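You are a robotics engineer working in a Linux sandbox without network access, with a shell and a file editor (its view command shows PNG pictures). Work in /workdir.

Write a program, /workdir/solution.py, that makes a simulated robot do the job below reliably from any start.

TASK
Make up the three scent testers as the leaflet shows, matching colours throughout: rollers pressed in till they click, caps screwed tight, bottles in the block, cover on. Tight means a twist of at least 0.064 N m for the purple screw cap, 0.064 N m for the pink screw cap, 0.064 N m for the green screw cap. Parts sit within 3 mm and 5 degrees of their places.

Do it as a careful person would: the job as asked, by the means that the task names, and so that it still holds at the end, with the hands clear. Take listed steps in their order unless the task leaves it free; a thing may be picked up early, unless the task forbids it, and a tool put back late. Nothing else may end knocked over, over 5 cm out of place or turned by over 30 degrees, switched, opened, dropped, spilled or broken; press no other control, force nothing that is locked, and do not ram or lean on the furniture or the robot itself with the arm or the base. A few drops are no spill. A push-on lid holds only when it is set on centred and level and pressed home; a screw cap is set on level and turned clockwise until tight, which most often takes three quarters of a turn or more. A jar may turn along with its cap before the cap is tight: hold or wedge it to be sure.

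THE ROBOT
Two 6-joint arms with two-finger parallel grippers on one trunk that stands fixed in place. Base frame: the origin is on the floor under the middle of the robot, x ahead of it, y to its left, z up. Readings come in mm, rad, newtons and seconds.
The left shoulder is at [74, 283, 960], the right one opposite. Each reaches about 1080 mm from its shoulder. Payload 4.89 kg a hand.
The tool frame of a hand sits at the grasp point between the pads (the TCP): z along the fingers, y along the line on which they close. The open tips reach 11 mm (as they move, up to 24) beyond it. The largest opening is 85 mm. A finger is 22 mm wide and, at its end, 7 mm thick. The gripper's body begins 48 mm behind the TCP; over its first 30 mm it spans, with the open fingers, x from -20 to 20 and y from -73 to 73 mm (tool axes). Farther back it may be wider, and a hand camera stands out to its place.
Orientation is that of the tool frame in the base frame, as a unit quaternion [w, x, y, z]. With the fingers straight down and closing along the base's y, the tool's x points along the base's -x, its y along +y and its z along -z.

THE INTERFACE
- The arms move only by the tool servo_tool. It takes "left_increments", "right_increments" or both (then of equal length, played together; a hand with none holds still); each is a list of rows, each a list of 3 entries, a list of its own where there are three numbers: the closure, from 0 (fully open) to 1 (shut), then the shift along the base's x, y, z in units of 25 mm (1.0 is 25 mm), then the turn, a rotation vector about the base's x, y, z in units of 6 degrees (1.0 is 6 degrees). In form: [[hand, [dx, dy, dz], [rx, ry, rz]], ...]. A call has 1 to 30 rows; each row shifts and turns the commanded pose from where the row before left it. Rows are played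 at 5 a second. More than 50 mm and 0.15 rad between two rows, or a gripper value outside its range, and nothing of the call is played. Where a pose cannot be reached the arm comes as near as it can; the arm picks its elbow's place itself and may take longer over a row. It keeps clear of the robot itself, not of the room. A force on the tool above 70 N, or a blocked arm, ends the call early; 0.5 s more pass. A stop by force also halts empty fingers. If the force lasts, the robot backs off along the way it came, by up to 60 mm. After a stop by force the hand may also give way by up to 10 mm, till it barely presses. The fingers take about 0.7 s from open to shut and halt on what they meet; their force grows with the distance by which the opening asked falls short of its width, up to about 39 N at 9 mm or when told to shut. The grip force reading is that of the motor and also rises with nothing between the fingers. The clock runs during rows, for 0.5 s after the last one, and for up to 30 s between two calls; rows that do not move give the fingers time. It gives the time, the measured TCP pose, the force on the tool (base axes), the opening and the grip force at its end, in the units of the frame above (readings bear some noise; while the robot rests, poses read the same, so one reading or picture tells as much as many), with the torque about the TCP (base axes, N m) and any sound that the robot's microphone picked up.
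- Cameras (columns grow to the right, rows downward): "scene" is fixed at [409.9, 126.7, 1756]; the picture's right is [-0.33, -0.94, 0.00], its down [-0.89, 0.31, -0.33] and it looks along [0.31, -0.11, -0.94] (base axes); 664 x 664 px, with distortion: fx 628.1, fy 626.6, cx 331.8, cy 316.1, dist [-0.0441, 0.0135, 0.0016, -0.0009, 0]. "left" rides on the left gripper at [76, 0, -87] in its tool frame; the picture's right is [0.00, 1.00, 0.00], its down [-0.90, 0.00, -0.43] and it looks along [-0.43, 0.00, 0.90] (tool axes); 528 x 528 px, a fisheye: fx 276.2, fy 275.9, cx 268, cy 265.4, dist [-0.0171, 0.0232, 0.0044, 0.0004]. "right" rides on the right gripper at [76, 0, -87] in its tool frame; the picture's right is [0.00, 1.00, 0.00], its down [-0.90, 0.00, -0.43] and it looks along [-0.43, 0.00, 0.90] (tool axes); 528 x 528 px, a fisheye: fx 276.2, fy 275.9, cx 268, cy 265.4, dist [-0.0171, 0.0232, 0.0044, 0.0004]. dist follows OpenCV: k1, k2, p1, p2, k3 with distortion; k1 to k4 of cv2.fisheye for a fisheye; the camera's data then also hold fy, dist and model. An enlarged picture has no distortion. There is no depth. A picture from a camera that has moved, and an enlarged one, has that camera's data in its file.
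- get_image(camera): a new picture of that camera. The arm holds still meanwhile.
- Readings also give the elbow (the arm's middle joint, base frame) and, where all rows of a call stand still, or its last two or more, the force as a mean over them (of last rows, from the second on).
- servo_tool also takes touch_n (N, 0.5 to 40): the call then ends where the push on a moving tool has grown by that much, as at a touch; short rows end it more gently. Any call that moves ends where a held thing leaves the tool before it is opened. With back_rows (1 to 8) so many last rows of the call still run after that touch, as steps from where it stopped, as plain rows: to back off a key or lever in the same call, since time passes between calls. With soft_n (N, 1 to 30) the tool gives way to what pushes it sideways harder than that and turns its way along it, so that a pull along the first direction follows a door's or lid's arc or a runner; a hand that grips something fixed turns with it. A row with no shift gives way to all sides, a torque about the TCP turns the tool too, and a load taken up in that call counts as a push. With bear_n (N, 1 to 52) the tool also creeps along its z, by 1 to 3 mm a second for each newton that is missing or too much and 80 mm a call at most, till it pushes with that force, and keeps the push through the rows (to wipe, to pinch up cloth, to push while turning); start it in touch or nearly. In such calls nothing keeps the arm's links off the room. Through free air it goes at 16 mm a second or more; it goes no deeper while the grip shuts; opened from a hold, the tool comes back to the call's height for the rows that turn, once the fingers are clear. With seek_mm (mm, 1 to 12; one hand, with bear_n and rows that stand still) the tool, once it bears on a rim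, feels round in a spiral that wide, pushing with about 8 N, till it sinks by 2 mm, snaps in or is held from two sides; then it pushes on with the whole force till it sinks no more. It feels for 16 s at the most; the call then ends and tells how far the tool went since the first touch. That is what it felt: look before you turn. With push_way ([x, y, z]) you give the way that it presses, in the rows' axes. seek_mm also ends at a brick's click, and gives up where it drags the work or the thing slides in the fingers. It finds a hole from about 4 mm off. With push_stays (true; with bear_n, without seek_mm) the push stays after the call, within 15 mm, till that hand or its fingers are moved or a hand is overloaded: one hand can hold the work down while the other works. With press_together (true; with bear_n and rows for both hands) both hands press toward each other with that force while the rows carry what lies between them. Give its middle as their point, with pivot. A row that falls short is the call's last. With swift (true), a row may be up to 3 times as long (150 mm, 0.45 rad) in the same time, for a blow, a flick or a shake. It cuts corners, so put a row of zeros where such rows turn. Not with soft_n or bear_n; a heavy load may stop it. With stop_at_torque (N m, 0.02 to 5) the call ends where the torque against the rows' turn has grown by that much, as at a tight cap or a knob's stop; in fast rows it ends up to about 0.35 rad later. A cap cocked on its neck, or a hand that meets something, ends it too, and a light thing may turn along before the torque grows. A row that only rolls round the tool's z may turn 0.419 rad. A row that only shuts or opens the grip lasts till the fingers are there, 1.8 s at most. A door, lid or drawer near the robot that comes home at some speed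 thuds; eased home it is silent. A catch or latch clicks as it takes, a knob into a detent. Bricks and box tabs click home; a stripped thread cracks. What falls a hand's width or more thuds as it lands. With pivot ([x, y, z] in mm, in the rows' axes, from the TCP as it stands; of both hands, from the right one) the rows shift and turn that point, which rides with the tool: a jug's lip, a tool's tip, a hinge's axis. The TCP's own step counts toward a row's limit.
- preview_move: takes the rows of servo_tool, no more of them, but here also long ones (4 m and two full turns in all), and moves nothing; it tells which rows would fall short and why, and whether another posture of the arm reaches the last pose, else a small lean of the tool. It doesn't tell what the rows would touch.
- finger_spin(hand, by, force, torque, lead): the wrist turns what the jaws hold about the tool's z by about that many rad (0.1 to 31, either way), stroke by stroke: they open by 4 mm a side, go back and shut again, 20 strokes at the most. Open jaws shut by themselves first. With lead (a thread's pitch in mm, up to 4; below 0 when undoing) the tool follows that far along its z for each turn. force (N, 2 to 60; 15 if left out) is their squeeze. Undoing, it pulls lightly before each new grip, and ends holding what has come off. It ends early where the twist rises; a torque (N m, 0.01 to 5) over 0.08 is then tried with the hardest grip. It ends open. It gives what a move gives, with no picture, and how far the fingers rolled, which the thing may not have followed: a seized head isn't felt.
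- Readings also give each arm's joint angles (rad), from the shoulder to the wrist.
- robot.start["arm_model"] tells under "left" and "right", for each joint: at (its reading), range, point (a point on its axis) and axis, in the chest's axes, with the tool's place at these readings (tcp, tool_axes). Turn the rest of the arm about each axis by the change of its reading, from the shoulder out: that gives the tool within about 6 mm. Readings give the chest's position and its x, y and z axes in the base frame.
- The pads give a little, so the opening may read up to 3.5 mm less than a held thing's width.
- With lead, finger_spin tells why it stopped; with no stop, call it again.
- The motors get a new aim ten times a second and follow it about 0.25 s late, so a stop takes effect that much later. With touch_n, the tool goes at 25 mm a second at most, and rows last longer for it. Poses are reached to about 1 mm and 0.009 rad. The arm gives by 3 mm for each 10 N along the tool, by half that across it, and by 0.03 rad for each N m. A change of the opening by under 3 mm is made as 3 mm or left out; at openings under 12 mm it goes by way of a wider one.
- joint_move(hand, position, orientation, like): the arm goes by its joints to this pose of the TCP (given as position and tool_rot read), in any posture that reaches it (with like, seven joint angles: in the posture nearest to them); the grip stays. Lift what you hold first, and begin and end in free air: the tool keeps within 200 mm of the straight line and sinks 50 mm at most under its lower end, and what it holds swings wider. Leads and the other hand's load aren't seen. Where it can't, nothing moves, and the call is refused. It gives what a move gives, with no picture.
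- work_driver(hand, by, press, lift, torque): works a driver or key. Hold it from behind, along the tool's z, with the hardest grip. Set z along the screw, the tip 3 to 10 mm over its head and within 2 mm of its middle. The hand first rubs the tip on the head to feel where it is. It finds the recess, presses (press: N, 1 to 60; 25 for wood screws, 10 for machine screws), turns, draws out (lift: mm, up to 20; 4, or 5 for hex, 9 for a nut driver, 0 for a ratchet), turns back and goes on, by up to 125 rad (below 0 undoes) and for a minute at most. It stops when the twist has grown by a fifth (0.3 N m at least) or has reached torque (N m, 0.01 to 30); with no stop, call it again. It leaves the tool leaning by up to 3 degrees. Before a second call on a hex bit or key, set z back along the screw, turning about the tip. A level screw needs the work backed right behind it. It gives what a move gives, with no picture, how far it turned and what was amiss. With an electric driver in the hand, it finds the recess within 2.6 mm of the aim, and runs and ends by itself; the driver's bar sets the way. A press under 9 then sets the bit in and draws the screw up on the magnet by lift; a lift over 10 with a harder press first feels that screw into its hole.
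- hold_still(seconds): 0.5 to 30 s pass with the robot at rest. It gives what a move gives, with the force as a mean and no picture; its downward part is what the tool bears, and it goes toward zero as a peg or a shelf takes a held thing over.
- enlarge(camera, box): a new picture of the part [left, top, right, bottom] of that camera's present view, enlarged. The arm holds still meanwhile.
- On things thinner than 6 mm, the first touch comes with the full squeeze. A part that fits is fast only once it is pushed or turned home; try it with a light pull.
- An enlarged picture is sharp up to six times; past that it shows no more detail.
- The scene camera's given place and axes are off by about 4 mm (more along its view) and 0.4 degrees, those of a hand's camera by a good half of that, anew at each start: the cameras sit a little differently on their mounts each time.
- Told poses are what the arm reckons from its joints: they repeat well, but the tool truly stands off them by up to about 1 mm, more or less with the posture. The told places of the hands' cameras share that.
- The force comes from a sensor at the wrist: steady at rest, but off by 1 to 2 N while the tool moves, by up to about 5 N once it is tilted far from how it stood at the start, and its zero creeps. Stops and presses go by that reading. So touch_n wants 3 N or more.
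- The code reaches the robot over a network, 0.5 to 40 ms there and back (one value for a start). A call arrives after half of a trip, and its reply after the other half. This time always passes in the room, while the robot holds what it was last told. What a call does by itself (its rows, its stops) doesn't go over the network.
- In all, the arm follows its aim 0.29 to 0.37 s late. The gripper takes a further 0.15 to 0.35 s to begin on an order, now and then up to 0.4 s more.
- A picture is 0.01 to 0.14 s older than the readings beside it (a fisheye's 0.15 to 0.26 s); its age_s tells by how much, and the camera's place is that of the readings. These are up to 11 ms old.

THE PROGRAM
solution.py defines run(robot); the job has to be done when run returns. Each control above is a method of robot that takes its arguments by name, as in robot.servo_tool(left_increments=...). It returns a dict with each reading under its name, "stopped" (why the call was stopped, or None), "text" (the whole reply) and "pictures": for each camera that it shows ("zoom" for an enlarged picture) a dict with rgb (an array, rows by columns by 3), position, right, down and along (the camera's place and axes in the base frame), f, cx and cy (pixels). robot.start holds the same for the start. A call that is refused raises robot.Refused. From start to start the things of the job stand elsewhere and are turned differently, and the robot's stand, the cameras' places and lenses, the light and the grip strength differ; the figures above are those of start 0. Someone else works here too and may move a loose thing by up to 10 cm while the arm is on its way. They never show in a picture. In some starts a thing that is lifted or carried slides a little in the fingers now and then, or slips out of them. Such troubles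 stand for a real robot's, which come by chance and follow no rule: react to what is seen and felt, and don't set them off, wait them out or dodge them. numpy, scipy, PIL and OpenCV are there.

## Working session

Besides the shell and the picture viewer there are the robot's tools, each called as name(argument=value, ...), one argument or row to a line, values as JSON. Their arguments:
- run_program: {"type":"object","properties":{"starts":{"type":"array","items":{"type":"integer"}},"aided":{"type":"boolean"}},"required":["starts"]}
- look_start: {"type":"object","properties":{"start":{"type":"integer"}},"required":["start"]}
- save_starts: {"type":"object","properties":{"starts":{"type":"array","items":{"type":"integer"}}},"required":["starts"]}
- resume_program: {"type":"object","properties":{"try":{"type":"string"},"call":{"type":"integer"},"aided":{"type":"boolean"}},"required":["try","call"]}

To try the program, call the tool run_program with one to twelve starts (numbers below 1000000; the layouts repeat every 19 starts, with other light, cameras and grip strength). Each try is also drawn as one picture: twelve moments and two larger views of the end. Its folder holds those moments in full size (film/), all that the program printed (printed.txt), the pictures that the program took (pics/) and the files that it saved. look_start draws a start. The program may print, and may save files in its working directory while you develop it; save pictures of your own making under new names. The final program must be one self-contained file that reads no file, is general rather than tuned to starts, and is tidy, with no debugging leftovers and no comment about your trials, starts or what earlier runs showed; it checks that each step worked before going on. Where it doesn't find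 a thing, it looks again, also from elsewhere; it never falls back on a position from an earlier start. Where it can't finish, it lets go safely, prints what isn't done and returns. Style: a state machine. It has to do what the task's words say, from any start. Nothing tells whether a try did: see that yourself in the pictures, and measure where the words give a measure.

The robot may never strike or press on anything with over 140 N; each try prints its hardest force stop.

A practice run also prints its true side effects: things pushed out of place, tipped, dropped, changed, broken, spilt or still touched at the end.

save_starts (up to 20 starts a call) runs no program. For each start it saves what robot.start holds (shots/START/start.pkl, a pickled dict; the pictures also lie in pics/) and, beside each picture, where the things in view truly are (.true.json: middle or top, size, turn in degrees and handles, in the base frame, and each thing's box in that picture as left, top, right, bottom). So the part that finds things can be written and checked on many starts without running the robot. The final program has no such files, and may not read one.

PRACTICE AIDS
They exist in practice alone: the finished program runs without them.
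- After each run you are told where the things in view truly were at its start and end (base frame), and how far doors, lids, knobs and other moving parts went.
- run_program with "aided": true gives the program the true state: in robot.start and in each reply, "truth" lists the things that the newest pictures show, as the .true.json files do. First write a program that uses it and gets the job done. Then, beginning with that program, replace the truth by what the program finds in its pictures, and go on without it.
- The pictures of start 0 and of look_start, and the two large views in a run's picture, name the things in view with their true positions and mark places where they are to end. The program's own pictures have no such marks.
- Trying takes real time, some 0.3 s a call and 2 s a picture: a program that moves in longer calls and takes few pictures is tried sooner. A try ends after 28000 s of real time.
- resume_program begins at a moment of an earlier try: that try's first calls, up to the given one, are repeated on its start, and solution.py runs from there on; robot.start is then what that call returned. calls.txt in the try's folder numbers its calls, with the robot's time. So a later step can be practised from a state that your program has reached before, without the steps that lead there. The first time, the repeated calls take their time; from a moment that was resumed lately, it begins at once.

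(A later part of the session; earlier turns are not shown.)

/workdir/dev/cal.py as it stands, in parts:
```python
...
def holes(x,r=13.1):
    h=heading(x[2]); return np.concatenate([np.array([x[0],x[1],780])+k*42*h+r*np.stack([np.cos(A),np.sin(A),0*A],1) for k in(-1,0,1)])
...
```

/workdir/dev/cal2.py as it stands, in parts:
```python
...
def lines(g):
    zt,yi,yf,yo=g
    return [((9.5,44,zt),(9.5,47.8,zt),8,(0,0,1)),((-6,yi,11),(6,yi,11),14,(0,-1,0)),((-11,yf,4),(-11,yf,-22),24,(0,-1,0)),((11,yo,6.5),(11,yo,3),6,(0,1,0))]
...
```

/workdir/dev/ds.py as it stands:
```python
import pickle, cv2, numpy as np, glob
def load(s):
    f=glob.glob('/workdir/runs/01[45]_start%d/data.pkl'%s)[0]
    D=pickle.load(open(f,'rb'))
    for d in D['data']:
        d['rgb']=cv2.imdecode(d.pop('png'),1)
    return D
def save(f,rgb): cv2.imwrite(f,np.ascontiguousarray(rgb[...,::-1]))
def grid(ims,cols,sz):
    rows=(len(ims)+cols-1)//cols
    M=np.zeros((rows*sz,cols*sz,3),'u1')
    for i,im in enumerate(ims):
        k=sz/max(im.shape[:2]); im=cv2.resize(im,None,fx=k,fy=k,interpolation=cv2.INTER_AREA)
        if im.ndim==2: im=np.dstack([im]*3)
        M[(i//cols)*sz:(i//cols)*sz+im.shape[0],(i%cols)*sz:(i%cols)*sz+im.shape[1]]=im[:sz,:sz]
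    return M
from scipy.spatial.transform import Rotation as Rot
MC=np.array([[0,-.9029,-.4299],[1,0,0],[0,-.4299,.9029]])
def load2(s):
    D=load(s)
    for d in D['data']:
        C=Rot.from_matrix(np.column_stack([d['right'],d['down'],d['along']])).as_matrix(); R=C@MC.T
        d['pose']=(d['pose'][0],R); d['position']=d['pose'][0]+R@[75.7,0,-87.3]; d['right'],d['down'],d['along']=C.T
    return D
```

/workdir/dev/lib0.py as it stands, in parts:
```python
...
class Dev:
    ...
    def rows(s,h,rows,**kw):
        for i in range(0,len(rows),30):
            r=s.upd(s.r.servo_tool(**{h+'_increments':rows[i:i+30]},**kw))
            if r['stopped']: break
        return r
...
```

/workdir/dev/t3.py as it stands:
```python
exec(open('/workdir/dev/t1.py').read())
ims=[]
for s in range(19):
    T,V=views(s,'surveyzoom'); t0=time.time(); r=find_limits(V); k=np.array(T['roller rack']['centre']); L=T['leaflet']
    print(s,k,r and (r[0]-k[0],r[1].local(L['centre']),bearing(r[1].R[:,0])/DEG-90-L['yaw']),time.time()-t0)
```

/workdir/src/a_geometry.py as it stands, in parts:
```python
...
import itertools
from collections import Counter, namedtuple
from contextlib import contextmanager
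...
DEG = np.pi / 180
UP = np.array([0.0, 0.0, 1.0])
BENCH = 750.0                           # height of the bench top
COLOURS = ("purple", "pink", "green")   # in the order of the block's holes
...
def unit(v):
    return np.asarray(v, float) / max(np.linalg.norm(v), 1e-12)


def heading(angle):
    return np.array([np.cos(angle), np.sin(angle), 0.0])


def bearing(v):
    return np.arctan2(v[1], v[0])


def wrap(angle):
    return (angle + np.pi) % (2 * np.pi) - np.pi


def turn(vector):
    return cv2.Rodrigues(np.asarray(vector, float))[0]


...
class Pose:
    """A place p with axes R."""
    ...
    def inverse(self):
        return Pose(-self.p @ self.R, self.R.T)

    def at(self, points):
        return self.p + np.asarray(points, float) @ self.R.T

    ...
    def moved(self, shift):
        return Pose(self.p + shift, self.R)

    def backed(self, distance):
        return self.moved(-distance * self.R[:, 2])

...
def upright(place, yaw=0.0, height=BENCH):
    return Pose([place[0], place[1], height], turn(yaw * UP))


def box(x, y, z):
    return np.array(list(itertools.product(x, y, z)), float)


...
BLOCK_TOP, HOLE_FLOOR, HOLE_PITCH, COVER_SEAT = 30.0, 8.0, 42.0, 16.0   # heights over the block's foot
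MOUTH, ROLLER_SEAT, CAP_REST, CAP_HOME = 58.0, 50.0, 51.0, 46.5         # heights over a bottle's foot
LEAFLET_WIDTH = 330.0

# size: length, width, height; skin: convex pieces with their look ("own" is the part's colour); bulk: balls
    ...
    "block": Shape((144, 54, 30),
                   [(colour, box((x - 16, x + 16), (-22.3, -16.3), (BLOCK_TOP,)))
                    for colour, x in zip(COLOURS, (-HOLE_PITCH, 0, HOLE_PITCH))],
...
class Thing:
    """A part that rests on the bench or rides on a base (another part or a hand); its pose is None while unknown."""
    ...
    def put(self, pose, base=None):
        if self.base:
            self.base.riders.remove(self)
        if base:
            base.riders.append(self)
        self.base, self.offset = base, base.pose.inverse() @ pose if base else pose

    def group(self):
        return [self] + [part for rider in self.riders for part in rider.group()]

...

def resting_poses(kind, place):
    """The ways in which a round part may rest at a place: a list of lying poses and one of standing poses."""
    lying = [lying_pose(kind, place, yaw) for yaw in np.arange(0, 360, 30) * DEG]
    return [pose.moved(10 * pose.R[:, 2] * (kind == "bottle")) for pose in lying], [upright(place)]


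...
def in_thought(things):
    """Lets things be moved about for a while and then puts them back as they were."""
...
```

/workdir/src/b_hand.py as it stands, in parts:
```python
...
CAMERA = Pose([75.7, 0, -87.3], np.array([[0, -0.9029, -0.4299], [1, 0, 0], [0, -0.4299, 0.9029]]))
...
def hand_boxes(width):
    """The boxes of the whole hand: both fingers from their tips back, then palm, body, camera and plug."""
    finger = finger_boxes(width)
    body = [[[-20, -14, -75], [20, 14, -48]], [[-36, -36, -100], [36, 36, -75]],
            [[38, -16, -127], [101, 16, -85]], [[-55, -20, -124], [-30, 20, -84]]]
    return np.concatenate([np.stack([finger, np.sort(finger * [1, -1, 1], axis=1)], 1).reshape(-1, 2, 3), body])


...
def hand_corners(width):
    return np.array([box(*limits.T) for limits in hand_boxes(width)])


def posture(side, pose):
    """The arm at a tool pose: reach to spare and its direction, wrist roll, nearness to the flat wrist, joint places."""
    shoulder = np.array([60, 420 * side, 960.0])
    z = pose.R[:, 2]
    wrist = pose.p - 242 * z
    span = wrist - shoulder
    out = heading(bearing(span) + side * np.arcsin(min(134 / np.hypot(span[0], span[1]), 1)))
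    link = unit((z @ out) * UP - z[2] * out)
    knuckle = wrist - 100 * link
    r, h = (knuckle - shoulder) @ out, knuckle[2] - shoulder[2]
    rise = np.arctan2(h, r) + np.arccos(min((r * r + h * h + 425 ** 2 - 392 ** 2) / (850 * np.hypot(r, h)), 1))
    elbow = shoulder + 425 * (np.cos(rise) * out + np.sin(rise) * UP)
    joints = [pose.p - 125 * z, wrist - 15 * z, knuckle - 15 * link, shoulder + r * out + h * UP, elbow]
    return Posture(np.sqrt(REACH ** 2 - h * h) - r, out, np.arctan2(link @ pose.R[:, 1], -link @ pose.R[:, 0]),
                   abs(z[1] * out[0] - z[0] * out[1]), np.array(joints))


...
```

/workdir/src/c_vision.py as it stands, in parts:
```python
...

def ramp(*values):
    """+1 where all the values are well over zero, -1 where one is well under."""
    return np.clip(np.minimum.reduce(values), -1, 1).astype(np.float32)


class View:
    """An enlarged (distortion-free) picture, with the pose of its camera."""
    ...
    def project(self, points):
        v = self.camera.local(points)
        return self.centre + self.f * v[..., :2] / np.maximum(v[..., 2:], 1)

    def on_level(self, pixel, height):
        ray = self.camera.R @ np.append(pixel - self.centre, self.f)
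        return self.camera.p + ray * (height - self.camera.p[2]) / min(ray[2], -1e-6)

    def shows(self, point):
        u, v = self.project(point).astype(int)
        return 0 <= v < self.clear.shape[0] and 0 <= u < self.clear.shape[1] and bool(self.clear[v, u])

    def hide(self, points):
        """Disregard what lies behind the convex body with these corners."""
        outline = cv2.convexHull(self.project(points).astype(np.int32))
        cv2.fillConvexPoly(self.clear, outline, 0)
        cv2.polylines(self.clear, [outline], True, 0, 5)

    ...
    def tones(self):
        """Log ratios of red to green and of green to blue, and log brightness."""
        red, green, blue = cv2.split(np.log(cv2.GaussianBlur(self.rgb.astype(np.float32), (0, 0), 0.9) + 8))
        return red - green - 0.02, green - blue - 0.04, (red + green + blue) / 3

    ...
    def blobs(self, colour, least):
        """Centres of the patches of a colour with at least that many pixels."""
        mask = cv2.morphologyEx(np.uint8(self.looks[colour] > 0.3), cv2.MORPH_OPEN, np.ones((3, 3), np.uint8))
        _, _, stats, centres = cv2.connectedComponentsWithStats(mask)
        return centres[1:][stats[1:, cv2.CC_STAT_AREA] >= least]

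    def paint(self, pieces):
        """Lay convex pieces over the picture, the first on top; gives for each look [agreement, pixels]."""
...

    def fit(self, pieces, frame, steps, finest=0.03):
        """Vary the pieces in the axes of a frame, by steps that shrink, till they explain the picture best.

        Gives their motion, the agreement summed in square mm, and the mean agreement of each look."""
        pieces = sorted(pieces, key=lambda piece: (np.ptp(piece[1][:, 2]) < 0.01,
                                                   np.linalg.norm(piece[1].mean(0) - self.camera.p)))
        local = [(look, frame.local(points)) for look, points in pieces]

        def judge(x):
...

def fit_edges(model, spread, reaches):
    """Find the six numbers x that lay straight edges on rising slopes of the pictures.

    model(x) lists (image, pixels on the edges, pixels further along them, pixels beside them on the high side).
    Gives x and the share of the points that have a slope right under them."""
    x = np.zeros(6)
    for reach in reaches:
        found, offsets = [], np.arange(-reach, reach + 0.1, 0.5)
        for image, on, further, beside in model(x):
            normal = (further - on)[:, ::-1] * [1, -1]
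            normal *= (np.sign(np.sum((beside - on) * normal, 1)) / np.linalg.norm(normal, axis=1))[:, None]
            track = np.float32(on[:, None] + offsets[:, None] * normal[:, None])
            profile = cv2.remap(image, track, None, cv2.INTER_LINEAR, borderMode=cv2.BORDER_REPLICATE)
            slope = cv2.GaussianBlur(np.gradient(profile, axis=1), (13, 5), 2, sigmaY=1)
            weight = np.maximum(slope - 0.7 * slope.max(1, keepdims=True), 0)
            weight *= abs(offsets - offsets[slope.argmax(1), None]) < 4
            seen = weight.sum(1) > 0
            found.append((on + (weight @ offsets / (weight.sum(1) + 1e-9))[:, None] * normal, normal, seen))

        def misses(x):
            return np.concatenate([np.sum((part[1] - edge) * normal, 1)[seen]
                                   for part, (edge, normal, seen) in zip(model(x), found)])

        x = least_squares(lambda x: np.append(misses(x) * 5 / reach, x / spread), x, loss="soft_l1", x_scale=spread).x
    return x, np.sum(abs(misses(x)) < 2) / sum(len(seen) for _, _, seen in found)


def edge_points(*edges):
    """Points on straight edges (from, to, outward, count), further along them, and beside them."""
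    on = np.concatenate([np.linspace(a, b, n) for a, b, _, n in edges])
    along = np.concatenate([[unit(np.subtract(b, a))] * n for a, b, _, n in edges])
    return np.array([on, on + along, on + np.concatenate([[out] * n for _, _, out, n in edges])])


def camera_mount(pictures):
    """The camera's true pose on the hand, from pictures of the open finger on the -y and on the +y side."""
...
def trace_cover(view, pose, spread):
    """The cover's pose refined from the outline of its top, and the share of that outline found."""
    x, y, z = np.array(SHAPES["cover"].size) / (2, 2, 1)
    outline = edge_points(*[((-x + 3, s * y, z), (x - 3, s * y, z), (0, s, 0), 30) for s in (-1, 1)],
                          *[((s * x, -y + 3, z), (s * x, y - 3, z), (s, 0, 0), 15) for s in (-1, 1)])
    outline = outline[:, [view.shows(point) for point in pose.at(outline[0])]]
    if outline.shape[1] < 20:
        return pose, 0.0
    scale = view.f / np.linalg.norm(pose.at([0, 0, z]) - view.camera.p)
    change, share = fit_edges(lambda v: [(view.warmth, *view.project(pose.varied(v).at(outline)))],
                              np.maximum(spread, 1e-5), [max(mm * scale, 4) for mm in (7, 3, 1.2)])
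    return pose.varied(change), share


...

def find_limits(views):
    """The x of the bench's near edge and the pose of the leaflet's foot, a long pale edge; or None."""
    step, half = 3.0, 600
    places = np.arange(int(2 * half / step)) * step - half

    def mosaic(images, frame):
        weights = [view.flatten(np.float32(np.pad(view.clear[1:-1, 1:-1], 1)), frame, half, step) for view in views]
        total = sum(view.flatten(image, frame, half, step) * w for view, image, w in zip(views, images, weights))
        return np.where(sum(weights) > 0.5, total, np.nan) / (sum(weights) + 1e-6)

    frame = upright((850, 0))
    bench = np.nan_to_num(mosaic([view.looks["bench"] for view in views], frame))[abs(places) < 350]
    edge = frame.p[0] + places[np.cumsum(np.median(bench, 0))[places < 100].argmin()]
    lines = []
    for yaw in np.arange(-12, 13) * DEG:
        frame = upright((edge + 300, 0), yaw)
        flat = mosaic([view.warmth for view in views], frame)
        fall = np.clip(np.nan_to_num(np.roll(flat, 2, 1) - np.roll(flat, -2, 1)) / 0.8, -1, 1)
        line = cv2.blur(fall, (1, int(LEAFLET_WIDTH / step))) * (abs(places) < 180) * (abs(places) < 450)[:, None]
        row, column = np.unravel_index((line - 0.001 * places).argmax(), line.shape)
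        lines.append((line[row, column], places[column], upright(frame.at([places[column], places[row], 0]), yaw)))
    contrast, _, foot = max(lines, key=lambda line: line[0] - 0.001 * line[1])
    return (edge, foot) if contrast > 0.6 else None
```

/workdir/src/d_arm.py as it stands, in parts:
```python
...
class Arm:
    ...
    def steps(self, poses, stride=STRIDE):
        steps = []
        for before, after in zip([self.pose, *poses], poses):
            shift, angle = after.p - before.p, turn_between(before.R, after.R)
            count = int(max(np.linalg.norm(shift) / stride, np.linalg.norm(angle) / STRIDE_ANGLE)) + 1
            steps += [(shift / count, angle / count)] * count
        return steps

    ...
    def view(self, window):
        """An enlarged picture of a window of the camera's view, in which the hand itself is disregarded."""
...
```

View /tmp/a.png

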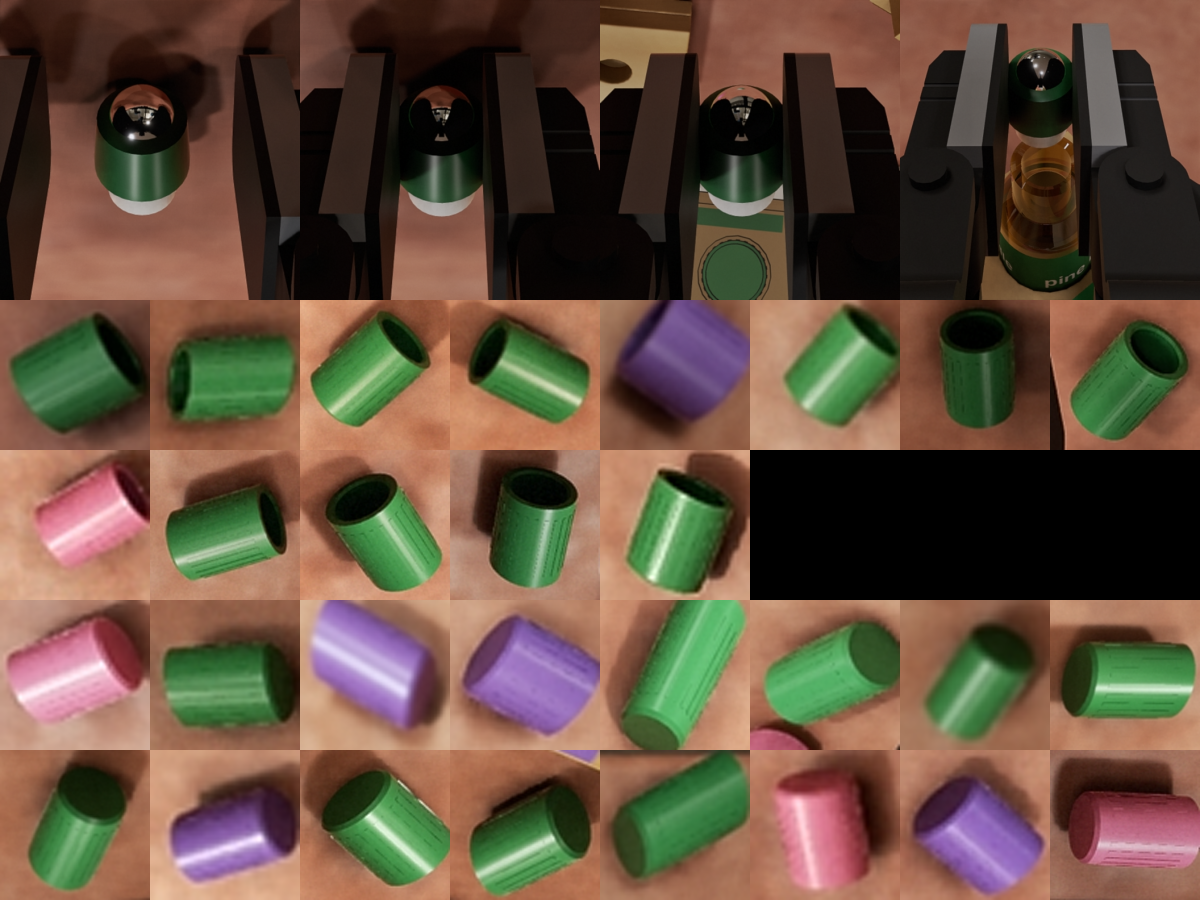

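```bash
cd /workdir && python3 - <<'E'
s=open('src/c_vision.py').read()
i=s.index('    def fit(self'); j=s.index('def fit_edges')
s=s[:i]+'''    def in_order(self, pieces):
        """Pieces from near to far, with those that lie flat on a surface last."""
        return sorted(pieces, key=lambda piece: (np.ptp(piece[1][:, 2]) < 0.01,
                                                 np.linalg.norm(piece[1].mean(0) - self.camera.p)))

    def agreement(self, things, company=()):
        """For each look of the things, how well it is seen (-1 to 1), if their company leaves enough of it in sight."""
        pieces = [(look if part in things else None, points) for part in {*things, *company} for look, points in part.pieces()]
        pixel = np.linalg.norm(things[0].middle - self.camera.p) / self.f
        return {look: total / count for look, (total, count) in self.paint(self.in_order(pieces)).items()
                if count * pixel ** 2 > 25}

    def fit(self, pieces, frame, steps, finest):
        """Vary the pieces in the axes of a frame, by steps that shrink, till they explain the picture best.

        Gives the six numbers of the change, and the agreement summed in square mm."""
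        local = [(look, frame.local(points)) for look, points in self.in_order(pieces)]

        def judge(x):
            varied = frame.varied(x)
            return sum(total for total, _ in self.paint([(look, varied.at(points)) for look, points in local]).values())

        x, scale = np.zeros(6), 1.0
        best = judge(x)
        while scale >= finest:
            before = best
            for axis, sign in itertools.product(np.flatnonzero(steps), (1, -1)):
                for _ in range(3):
                    trial = x + np.eye(6)[axis] * sign * scale * steps[axis]
                    score = judge(trial)
                    if score <= best:
                        break
                    x, best = trial, score
            if best - before < 0.002 * abs(best) + 1:
                scale /= 2
        return x, best * (self.camera.local(frame.p)[2] / self.f) ** 2


'''+s[j:]
i=s.index('def resting_poses'); j=s.index('def find_limits')
s=s[:i]+'''def pieces_of(thing):
    return [piece for part in thing.group() for piece in part.pieces()]


def settle(view, thing, finest=0.03):
    """Slide and turn a thing on the bench till it fits the picture; gives the agreement in square mm."""
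    frame = upright(thing.middle, bearing(thing.pose.R[:, 2 if thing.lying else 0]), thing.middle[2])
    yaw_step = 0.03 if thing.kind == "block" else 0.2 * thing.lying
    change, area = view.fit(pieces_of(thing), frame, (3, 3, 0, 0, 0, yaw_step), finest)
    thing.put(frame.varied(change) @ frame.inverse() @ thing.pose)
    return area


def is_seen(view, thing):
    """Whether the picture bears out a round part, or the block, where it is thought to be."""
    shares = view.agreement(thing.group())
    if thing.kind == "block":
        seen = [shares[colour] for colour in COLOURS if colour in shares]
        return len(seen) > 1 and min(seen) > 0.1 and np.mean(seen) > 0.4
    return shares.get(thing.colour, -1) > 0.5 and shares.get("pale", 1) > 0 and shares.get("glass", 1) > 0


def best_fit(view, guesses, reach):
    """Of guesses (thing, pose), put that thing in place which, moved by less than a reach, is seen best; or give None."""
    best = 0, None, None
    for thing, pose in guesses:
        with in_thought([thing]):
            thing.put(pose)
            start, area = thing.middle, settle(view, thing, 0.12)
            if area > best[0] and np.linalg.norm(thing.middle - start) < reach and is_seen(view, thing):
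                best = area, thing, thing.pose
    _, thing, pose = best
    if thing:
        thing.put(pose)
        settle(view, thing)
    return thing


def identify(view, things, place):
    """Put that one of some round parts in place which explains the picture near a place, and give it; or None."""
    def rough(thing, pose):
        with in_thought([thing]):
            thing.put(pose)
            return view.fit(pieces_of(thing), pose, np.zeros(6), 2)[1]

    return best_fit(view, [(thing, pose) for thing in things for poses in resting_poses(thing.kind, place)
                           for pose in sorted(poses, key=lambda pose: rough(thing, pose))[-2:]], 16)


def find_block(view, block, allowed):
    """Put the block in place, going by purple and green patches that lie as far apart as its outer holes."""
    guesses = []
    for purple, green, (height, aside) in itertools.product(view.blobs("purple", 10), view.blobs("green", 10),
                                                            ((BLOCK_TOP, -STRIP_Y), (40, 0), (75, 0))):
        ends = np.array([view.on_level(pixel, BENCH + height) for pixel in (purple, green)])
        if abs(np.linalg.norm(ends[1] - ends[0]) - 2 * HOLE_PITCH) < 12 and allowed(ends).all():
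            guesses.append((block, upright(ends.mean(0), bearing(ends[1] - ends[0])) @ Pose([0, aside, 0])))
    return best_fit(view, guesses, 25)


def end_contrast(view, cap):
    """Which end of a cap faces the camera (0 foot, 1 top) and how much darker than its rim its middle is; or None."""
    sight, axis = unit(view.camera.p - cap.middle), cap.pose.R[:, 2]
    if abs(sight @ axis) < 0.33:
        return None
    end = int(sight @ axis > 0)
    across = unit(np.cross(axis, sight + [0.01, 0, 0]))
    offsets = box(np.linspace(-10.5, 10.5, 43), (-2, 0, 2), (0,))[:, :2] @ [across, np.cross(axis, across)]
    pixels = np.float32(view.project(cap.pose.at(UP * end * cap.shape.size[2]) + offsets))
    light = cv2.remap(view.tones[2], pixels[None], None, cv2.INTER_LINEAR).reshape(43, 3).mean(1)
    return end, min(light[:4].max(), light[-4:].max()) - np.median(light[8:-8])


def turn_over(cap):
    """Swap the two ends of a cap."""
    middle = Pose(cap.middle, cap.pose.R @ turn([np.pi, 0, 0]))
    cap.put(middle.backed(cap.shape.size[2] / 2))


def orient_cap(view, cap):
    """Turn a cap end for end if the picture shows its opening at the top end, or none at the foot."""
    facing = end_contrast(view, cap)
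    if facing and facing[0] == (facing[1] > HOLLOW):
        turn_over(cap)


def slide_in_hand(view, hand, thing):
    """How far a held round part lies off its place across the line of sight (mm), and how far it tilts (rad)."""
    centre = thing.pose.at(UP * (thing.grip.low + 6))
    sight = unit(centre - view.camera.p)
    frame = Pose(centre, np.column_stack([np.cross(hand.R[:, 1], sight), hand.R[:, 1], sight]))
    change, _ = view.fit(pieces_of(thing), frame, (1.5, 0.5, 0, 0, 0.06, 0), 0.06)
    return change[0], change[4]


'''+s[j:]
s=s.replace('''def ramp(''','''HOLLOW = 0.2   # log contrast from which the end of a cap counts as open


def ramp(''')
# cover: only the end under the camera and the two long sides
s=s.replace('''    outline = edge_points(*[((-x + 3, s * y, z), (x - 3, s * y, z), (0, s, 0), 30) for s in (-1, 1)],
                          *[((s * x, -y + 3, z), (s * x, y - 3, z), (s, 0, 0), 15) for s in (-1, 1)])
''','''    end = np.sign(pose.local(view.camera.p)[0])
    outline = edge_points(*[((-x + 3, s * y, z), (x - 3, s * y, z), (0, s, 0), 40) for s in (-1, 1)],
                          ((end * x, -y + 3, z), (end * x, y - 3, z), (end, 0, 0), 30))
''')
s=s.replace('''        line = cv2.blur(fall, (1, int(LEAFLET_WIDTH / step))) * (abs(places) < 180) * (abs(places) < 450)[:, None]
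        row, column = np.unravel_index((line - 0.001 * places).argmax(), line.shape)
        lines.append((line[row, column], places[column], upright(frame.at([places[column], places[row], 0]), yaw)))
    contrast, _, foot = max(lines, key=lambda line: line[0] - 0.001 * line[1])
    return (edge, foot) if contrast > 0.6 else None''','''        line = cv2.blur(fall, (1, int(LEAFLET_WIDTH / step))) * (abs(places) < 180)
        merit = line - 0.002 * places - 0.002 * np.maximum(abs(places) - 150, 0)[:, None] - (line < 0.5)
        row, column = np.unravel_index(merit.argmax(), line.shape)
        lines.append((merit[row, column], line[row, column], upright(frame.at([places[column], places[row], 0]), yaw)))
    _, contrast, foot = max(lines, key=lambda line: line[0])
    return (edge, foot) if contrast >= 0.5 else None''')
open('src/c_vision.py','w').write(s)

s=open('src/a_geometry.py').read()
s=s.replace('''LEAFLET_WIDTH = 330.0
''','''STRIP_Y = -19.3                                                         # the block's colour marks, beside its holes
LEAFLET_WIDTH = 330.0
''').replace('(-22.3, -16.3)','(STRIP_Y - 3, STRIP_Y + 3)').replace('from collections import Counter, namedtuple','from collections import Counter, namedtuple')
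s=s.replace('''    return [pose.moved(10 * pose.R[:, 2] * (kind == "bottle")) for pose in lying], [upright(place)]''','''    return [pose.moved(10 * pose.R[:, 2] * (kind == "bottle")) for pose in lying], [upright(place)]''')
open('src/a_geometry.py','w').write(s)

s=open('src/b_hand.py').read()
s=s.replace('''def posture(side''','''def in_sight(pose, width, points):
    """Which points the camera of a hand at this pose sees past the fingers and what they hold."""
    rays = pose.local(points) - CAMERA.p
    boxes = np.concatenate([hand_boxes(int(width))[:9], hand_boxes(0)[:2]])
    crossings = (boxes - CAMERA.p) / (rays[:, None, None] + 1e-9)
    hidden = (np.maximum(crossings.min(2).max(2), 0) < np.minimum(crossings.max(2).min(2), 1)).any(1)
    return ~hidden & (rays @ CAMERA.R[:, 2] > np.cos(0.8) * np.linalg.norm(rays, axis=1))


def posture(side''',1)
open('src/b_hand.py','w').write(s)
E
cat > dev/t1.py <<'E'
import sys,time; sys.path.insert(0,'/workdir/dev')
from ds import load2,save,grid
import pickle
exec(''.join(open('/workdir/src/'+f).read() for f in('a_geometry.py','b_hand.py','c_vision.py')))
np.set_printoptions(precision=2,suppress=True,linewidth=200)
NAMES={'bottle':'%s tester bottle','cap':'%s screw cap','roller':'%s roller'}
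def views(s,tag):
    D=load2(s); out=[]
    for h in('left','right'):
        M,share=camera_mount([d for d in D['data'] if d['tag']=='finger' and d['hand']==h])
        if share<.9: print('mount share',s,h,share)
        for d in D['data']:
            if d['hand']==h and d['tag']==tag:
                T=Pose(*d['pose']); v=View(d,T@M); v.hand=h
                for c in hand_corners(85)[:9]: v.hide(T.at(c))
                out.append(v)
    return D['truth'],out
def draw(im,v,pieces,col=(0,255,255)):
    for look,P in pieces: cv2.polylines(im,[cv2.convexHull(np.int32(v.project(P)*16))],True,col,1,cv2.LINE_AA,4)
E
cat > dev/t4.py <<'E'
exec(open('/workdir/dev/t1.py').read())
def crop(v,P,mm,k):
    u=v.project(P); r=int(mm*v.f/v.camera.local(P)[2]); x0,y0=(u-r).astype(int)
    A=np.array([[k,0,-k*x0],[0,k,-k*y0]],float)
    w=View(dict(rgb=cv2.warpAffine(v.rgb,A,(int(2*r*k),)*2,flags=cv2.INTER_CUBIC),f=v.f*k,cx=(v.centre[0]-x0)*k,cy=(v.centre[1]-y0)*k),v.camera)
    w.clear=cv2.warpAffine(v.clear,A,(int(2*r*k),)*2,flags=cv2.INTER_NEAREST); return w
ims=[]; rows=[]; ends=[]
for s in eval(sys.argv[1]):
    T,V=views(s,sys.argv[2])
    for v in V:
        b=Thing('block'); t=T['tester block']; t0=time.time(); f=find_block(v,b,lambda p:p[...,0]<T['leaflet']['centre'][0]-89)
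        u=v.project(np.array(t['centre'])+UP*15)
        if f and (np.hypot(*(b.pose.p-t['centre'])[:2])>2 or abs(wrap(bearing(b.pose.R[:,0])-t['yaw']*DEG))>.03) or not f and u.min()>70 and u.max()<460: print(s,'block',f and (b.pose.p-t['centre'],wrap(bearing(b.pose.R[:,0])-t['yaw']*DEG)/DEG,v.agreement([b])),u,time.time()-t0)
        for c in COLOURS:
            for kind in NAMES:
                t=T[NAMES[kind]%c]; P=np.array(t['centre']); u=v.project(P)
                if u.min()<40 or u.max()>490 or not v.shows(P): continue
                w=crop(v,P,55,2.5*v.camera.local(P)[2]/v.f); bl=[w.on_level(b,763) for b in w.blobs(c,40)]; bl=[b for b in bl if np.hypot(*(b-P)[:2])<25]
                if not bl: print(s,c,kind,'no blob'); continue
                t0=time.time(); th=identify(w,[Thing(k,c) for k in NAMES],min(bl,key=lambda b:np.hypot(*(b-P)[:2])))
                if not th: print(s,c,kind,'none'); ims.append(w.rgb); rows.append((kind,0,0,0,0,0,0,0,0)); continue
                e=th.middle-P; ey=wrap(bearing(th.pose.R[:,2])-t['yaw']*DEG)/DEG if th.lying else 0; sh=w.agreement([th])
                if kind=='cap':
                    ey=(ey+90)%180-90; ec=end_contrast(w,th)
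                    if ec and th.kind=='cap': ends.append((unit(w.camera.p-P)@heading(t['yaw']*DEG)>0,ec[1]))
                ok=th.kind==kind and th.lying==(kind!='bottle') and abs(ey)<25 and np.hypot(*e[:2])<4
                rows.append((kind,ok,*e[:2],ey,sh[c],sh.get('pale',0),sh.get('glass',0),time.time()-t0))
                if not ok:
                    print(s,c,kind,'->',th,th.lying,e,round(ey),{k:round(x,2) for k,x in sh.items()}); im=w.rgb.copy(); draw(im,w,th.pieces()); ims.append(im)
for kind in NAMES:
    r=np.array([x[1:] for x in rows if x[0]==kind],float); g=r[r[:,0]>0]; print(kind,len(r),len(g),'sd',g[:,1:4].std(0),'shares',np.percentile(g[:,4:7],[2,50],axis=0).T.ravel(),'t',r[:,-1].mean().round(2))
for o in(0,1): print('open' if o else 'closed',np.sort([e[1] for e in ends if e[0]==o]))
if ims: save('/tmp/a.png',grid(ims[:40],8,150))
E
export OMP_NUM_THREADS=1; (python3 dev/t3.py > /tmp/t3.txt 2>&1 & python3 dev/t4.py "range(19)" surveyzoom; wait); cut -c1-110 /tmp/t3.txt | sed 's/np.float64//g'
```

```text
0 purple bottle none
0 block (array([ -0.08,   2.78, -15.  ]), np.float64(-0.036959522704425624), {'purple': np.float64(0.4610327110295334), 'pink': np.float64(0.6255870593352569), 'green': np.float64(0.5152723888556162)}) [440.12 320.6 ] 0.03990674018859863
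1 block None [184.47 379.66] 0.04444241523742676
1 purple bottle no blob
1 pink roller none
1 green bottle no blob
1 green cap -> green cap False [0.13 2.41 4.5 ] 0 {'green': np.float64(0.86)}
2 purple bottle none
2 green bottle none
2 purple bottle -> purple roller False [ -1.97  -4.62 -17.3 ] 0 {'purple': np.float64(0.54)}
3 purple bottle -> purple roller False [  1.87   6.86 -17.3 ] 0 {'purple': np.float64(0.64)}
3 green bottle none
3 block None [204.58 304.65] 0.030632972717285156
3 purple bottle none
4 pink bottle -> pink bottle False [ 3.09 -3.56  0.  ] 0 {'glass': np.float64(0.28), 'pink': np.float64(0.71)}
4 green bottle none
4 block None [113.13 423.58] 0.012106895446777344
4 purple roller none
4 green bottle none
4 green cap -> green cap False [-1.08  0.77  4.5 ] 0 {'green': np.float64(0.71)}
4 block None [342.63 426.06] 0.049112558364868164
4 purple bottle none
5 purple bottle none
5 block None [ 82.28 228.14] 0.02692556381225586
5 purple bottle none
5 green bottle none
5 block (array([ -0.86,   2.18, -15.  ]), np.float64(0.6560328348365924), {'green': np.float64(0.6487275684049345), 'pink': np.float64(0.4406675684660034), 'purple': np.float64(0.39506428113438674)}) [375.4  220.05] 0.036245107650756836
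5 green bottle none
6 block None [204.61 434.62] 0.03793048858642578
6 purple bottle none
6 pink bottle none
6 green bottle none
6 block None [432.65 433.79] 0.04128241539001465
6 purple bottle -> purple roller False [ -1.88  -2.51 -17.3 ] 0 {'purple': np.float64(0.69)}
6 green bottle -> green roller False [ -0.46  -1.65 -17.3 ] 0 {'green': np.float64(0.71)}
6 green roller none
7 purple bottle none
7 block None [127.45 350.44] 0.057434797286987305
8 block None [272.57 394.75] 0.04057431221008301
8 purple bottle none
8 green bottle none
9 block None [262.95 376.85] 0.02915048599243164
9 purple bottle none
9 green bottle -> green roller False [ -3.37   3.1  -17.3 ] 0 {'green': np.float64(0.69)}
9 purple bottle none
9 green bottle none
10 pink bottle -> pink bottle False [ 2.33 -3.72  0.  ] 0 {'glass': np.float64(0.3), 'pink': np.float64(0.8)}
10 green bottle none
10 block None [191.9  429.82] 0.04431486129760742
10 purple bottle none
10 green bottle -> green roller False [ -3.83  -0.87 -17.3 ] 0 {'green': np.float64(0.54)}
10 green cap -> green cap False [-0.4  0.1  4.5] 0 {'green': np.float64(0.78)}
10 block None [418.99 429.6 ] 0.0706794261932373
10 purple bottle none
11 purple bottle none
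11 purple bottle none
12 block None [ 97.98 304.24] 0.053151607513427734
12 purple bottle none
12 pink bottle none
12 green bottle none
12 block None [363.86 303.34] 0.043625593185424805
13 green bottle none
13 block None [266.2 361. ] 0.06034493446350098
13 purple bottle none
14 green bottle none
14 block None [ 79.34 377.2 ] 0.021169662475585938
14 purple bottle no blob
14 green bottle -> green roller False [  0.42  -6.49 -17.3 ] 0 {'green': np.float64(0.55)}
14 purple cap -> purple cap True [3.49 3.75 0.5 ] 1 {'purple': np.float64(0.8)}
14 block None [326.19 376.53] 0.05781912803649902
15 block None [160.43 350.68] 0.06075310707092285
15 purple bottle no blob
15 green bottle -> green roller False [ -1.12   4.98 -17.3 ] 0 {'green': np.float64(0.61)}
15 green bottle none
16 block None [154.05 237.59] 0.03886604309082031
16 purple bottle none
16 green bottle none
16 pink roller -> pink roller True [2.89 3.51 0.2 ] -5 {'pale': np.float64(0.48), 'pink': np.float64(0.88)}
16 block (array([ -2.42,   3.23, -15.  ]), np.float64(0.6581806737780561), {'purple': np.float64(0.45209646735402104), 'pink': np.float64(0.5479634937624962), 'green': np.float64(0.457687229258026)}) [441.35 236.97] 0.054589033126831055
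16 green bottle -> green bottle False [-3.63  4.01  0.  ] 0 {'glass': np.float64(0.34), 'green': np.float64(0.61)}
17 block None [ 71.07 352.87] 0.03561687469482422
17 purple bottle none
17 purple cap none
17 green bottle none
17 green cap -> green bottle True [  3.97 -15.71   1.5 ] -79 {'glass': np.float64(0.26), 'green': np.float64(0.54)}
17 green roller none
17 block None [322.42 354.42] 0.035574913024902344
17 purple bottle none
17 purple roller none
17 green bottle none
18 purple bottle none
18 block None [213.75 274.88] 0.051496267318725586
18 purple bottle none
18 green bottle none
18 block (array([ -0.36,   1.99, -15.  ]), np.float64(0.03216344954349299), {'green': np.float64(0.5565476113978814), 'pink': np.float64(0.41859423179216315), 'purple': np.float64(0.3299158689446915)}) [487.89 277.99] 0.06503558158874512
bottle 93 40 sd [1.06 1.61 0.  ] shares [0.52 0.82 0.   0.   0.14 0.25] t 0.04
cap 99 93 sd [1.13 1.47 1.99] shares [0.66 0.85 0.   0.   0.   0.  ] t 0.06
roller 99 93 sd [0.94 1.5  2.37] shares [0.56 0.76 0.13 0.53 0.   0.  ] t 0.07
closed [-0.6  -0.33 -0.13 -0.12 -0.07 -0.06 -0.06  0.07  0.08  0.08  0.09  0.1   0.16  0.17  0.17  0.21]
open [-0.32  0.71  0.8   0.83  0.88  0.92  1.15  1.21]
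0 [ 800. -140.  756.] ((-229.0), array([ 89.27,   1.35, 120.  ]), (-1.0)) 0.34666776657104
1 [ 900. -190.  756.] ((-233.0), array([ 85.71,  -1.89, 120.  ]), (0.0)) 0.329820156097412
2 [ 850. -290.  756.] ((-207.0), array([ 89.67,  -0.56, 120.  ]), (0.0)) 0.331113576889038
3 [ 850. -140.  756.] ((-207.0), array([ 89.,   0., 120.]), (0.0)) 0.3445549011230469
4 [ 900. -240.  756.] ((-209.0), array([ 90.45,  -2.44, 120.  ]), (0.0)) 0.336324214935302
5 [ 800. -240.  756.] ((-205.0), array([ 90.03,  -4.69, 120.  ]), (-1.0)) 0.32828617095947
6 [ 900. -190.  756.] ((-209.0), array([ 87.41,  -2.75, 120.  ]), (0.0)) 0.323216438293457
7 [ 800. -190.  756.] ((-208.0), array([ 92.43,  -3.65, 120.  ]), (0.0)) 0.330149888992309
8 [900. -90. 756.] ((-206.0), array([ 87.51,   0.35, 120.  ]), (-1.0)) 0.3204824924468994
9 [ 850. -240.  756.] ((-207.0), array([ 87.3 ,  -0.01, 120.  ]), (0.0)) 0.341032028198242
10 [ 950. -190.  756.] ((-208.0), array([ 86.91,  -4.97, 120.  ]), (0.0)) 0.34178161621093
11 [900. -90. 756.] ((-209.0), array([ 89.07,  -0.27, 120.  ]), (-1.0)) 0.3391292095184326
12 [ 800. -190.  756.] ((-205.0), array([ 88.,  -1., 120.]), (-1.0)) 0.34021782875061035
13 [850. -90. 756.] ((-207.0), array([ 90.07,  -0.3 , 120.  ]), (-1.0)) 0.3389692306518554
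14 [ 850. -290.  756.] ((-207.0), array([ 85.93,  -1.8 , 120.  ]), (1.0)) 0.34124231338500
15 [ 900. -140.  756.] ((-209.0), array([ 88.,   0., 120.]), (0.0)) 0.3400230407714844
16 [ 750. -140.  756.] ((-206.0), array([ 91.,   0., 120.]), (0.0)) 0.35184264183044434
17 [ 800. -240.  756.] ((-205.0), array([ 89.23,   0.92, 120.  ]), (1.0)) 0.34235835075378
18 [ 850. -140.  756.] ((-207.0), array([ 86.23,  21.63, 120.  ]), (0.0)) 0.34175610542297
```

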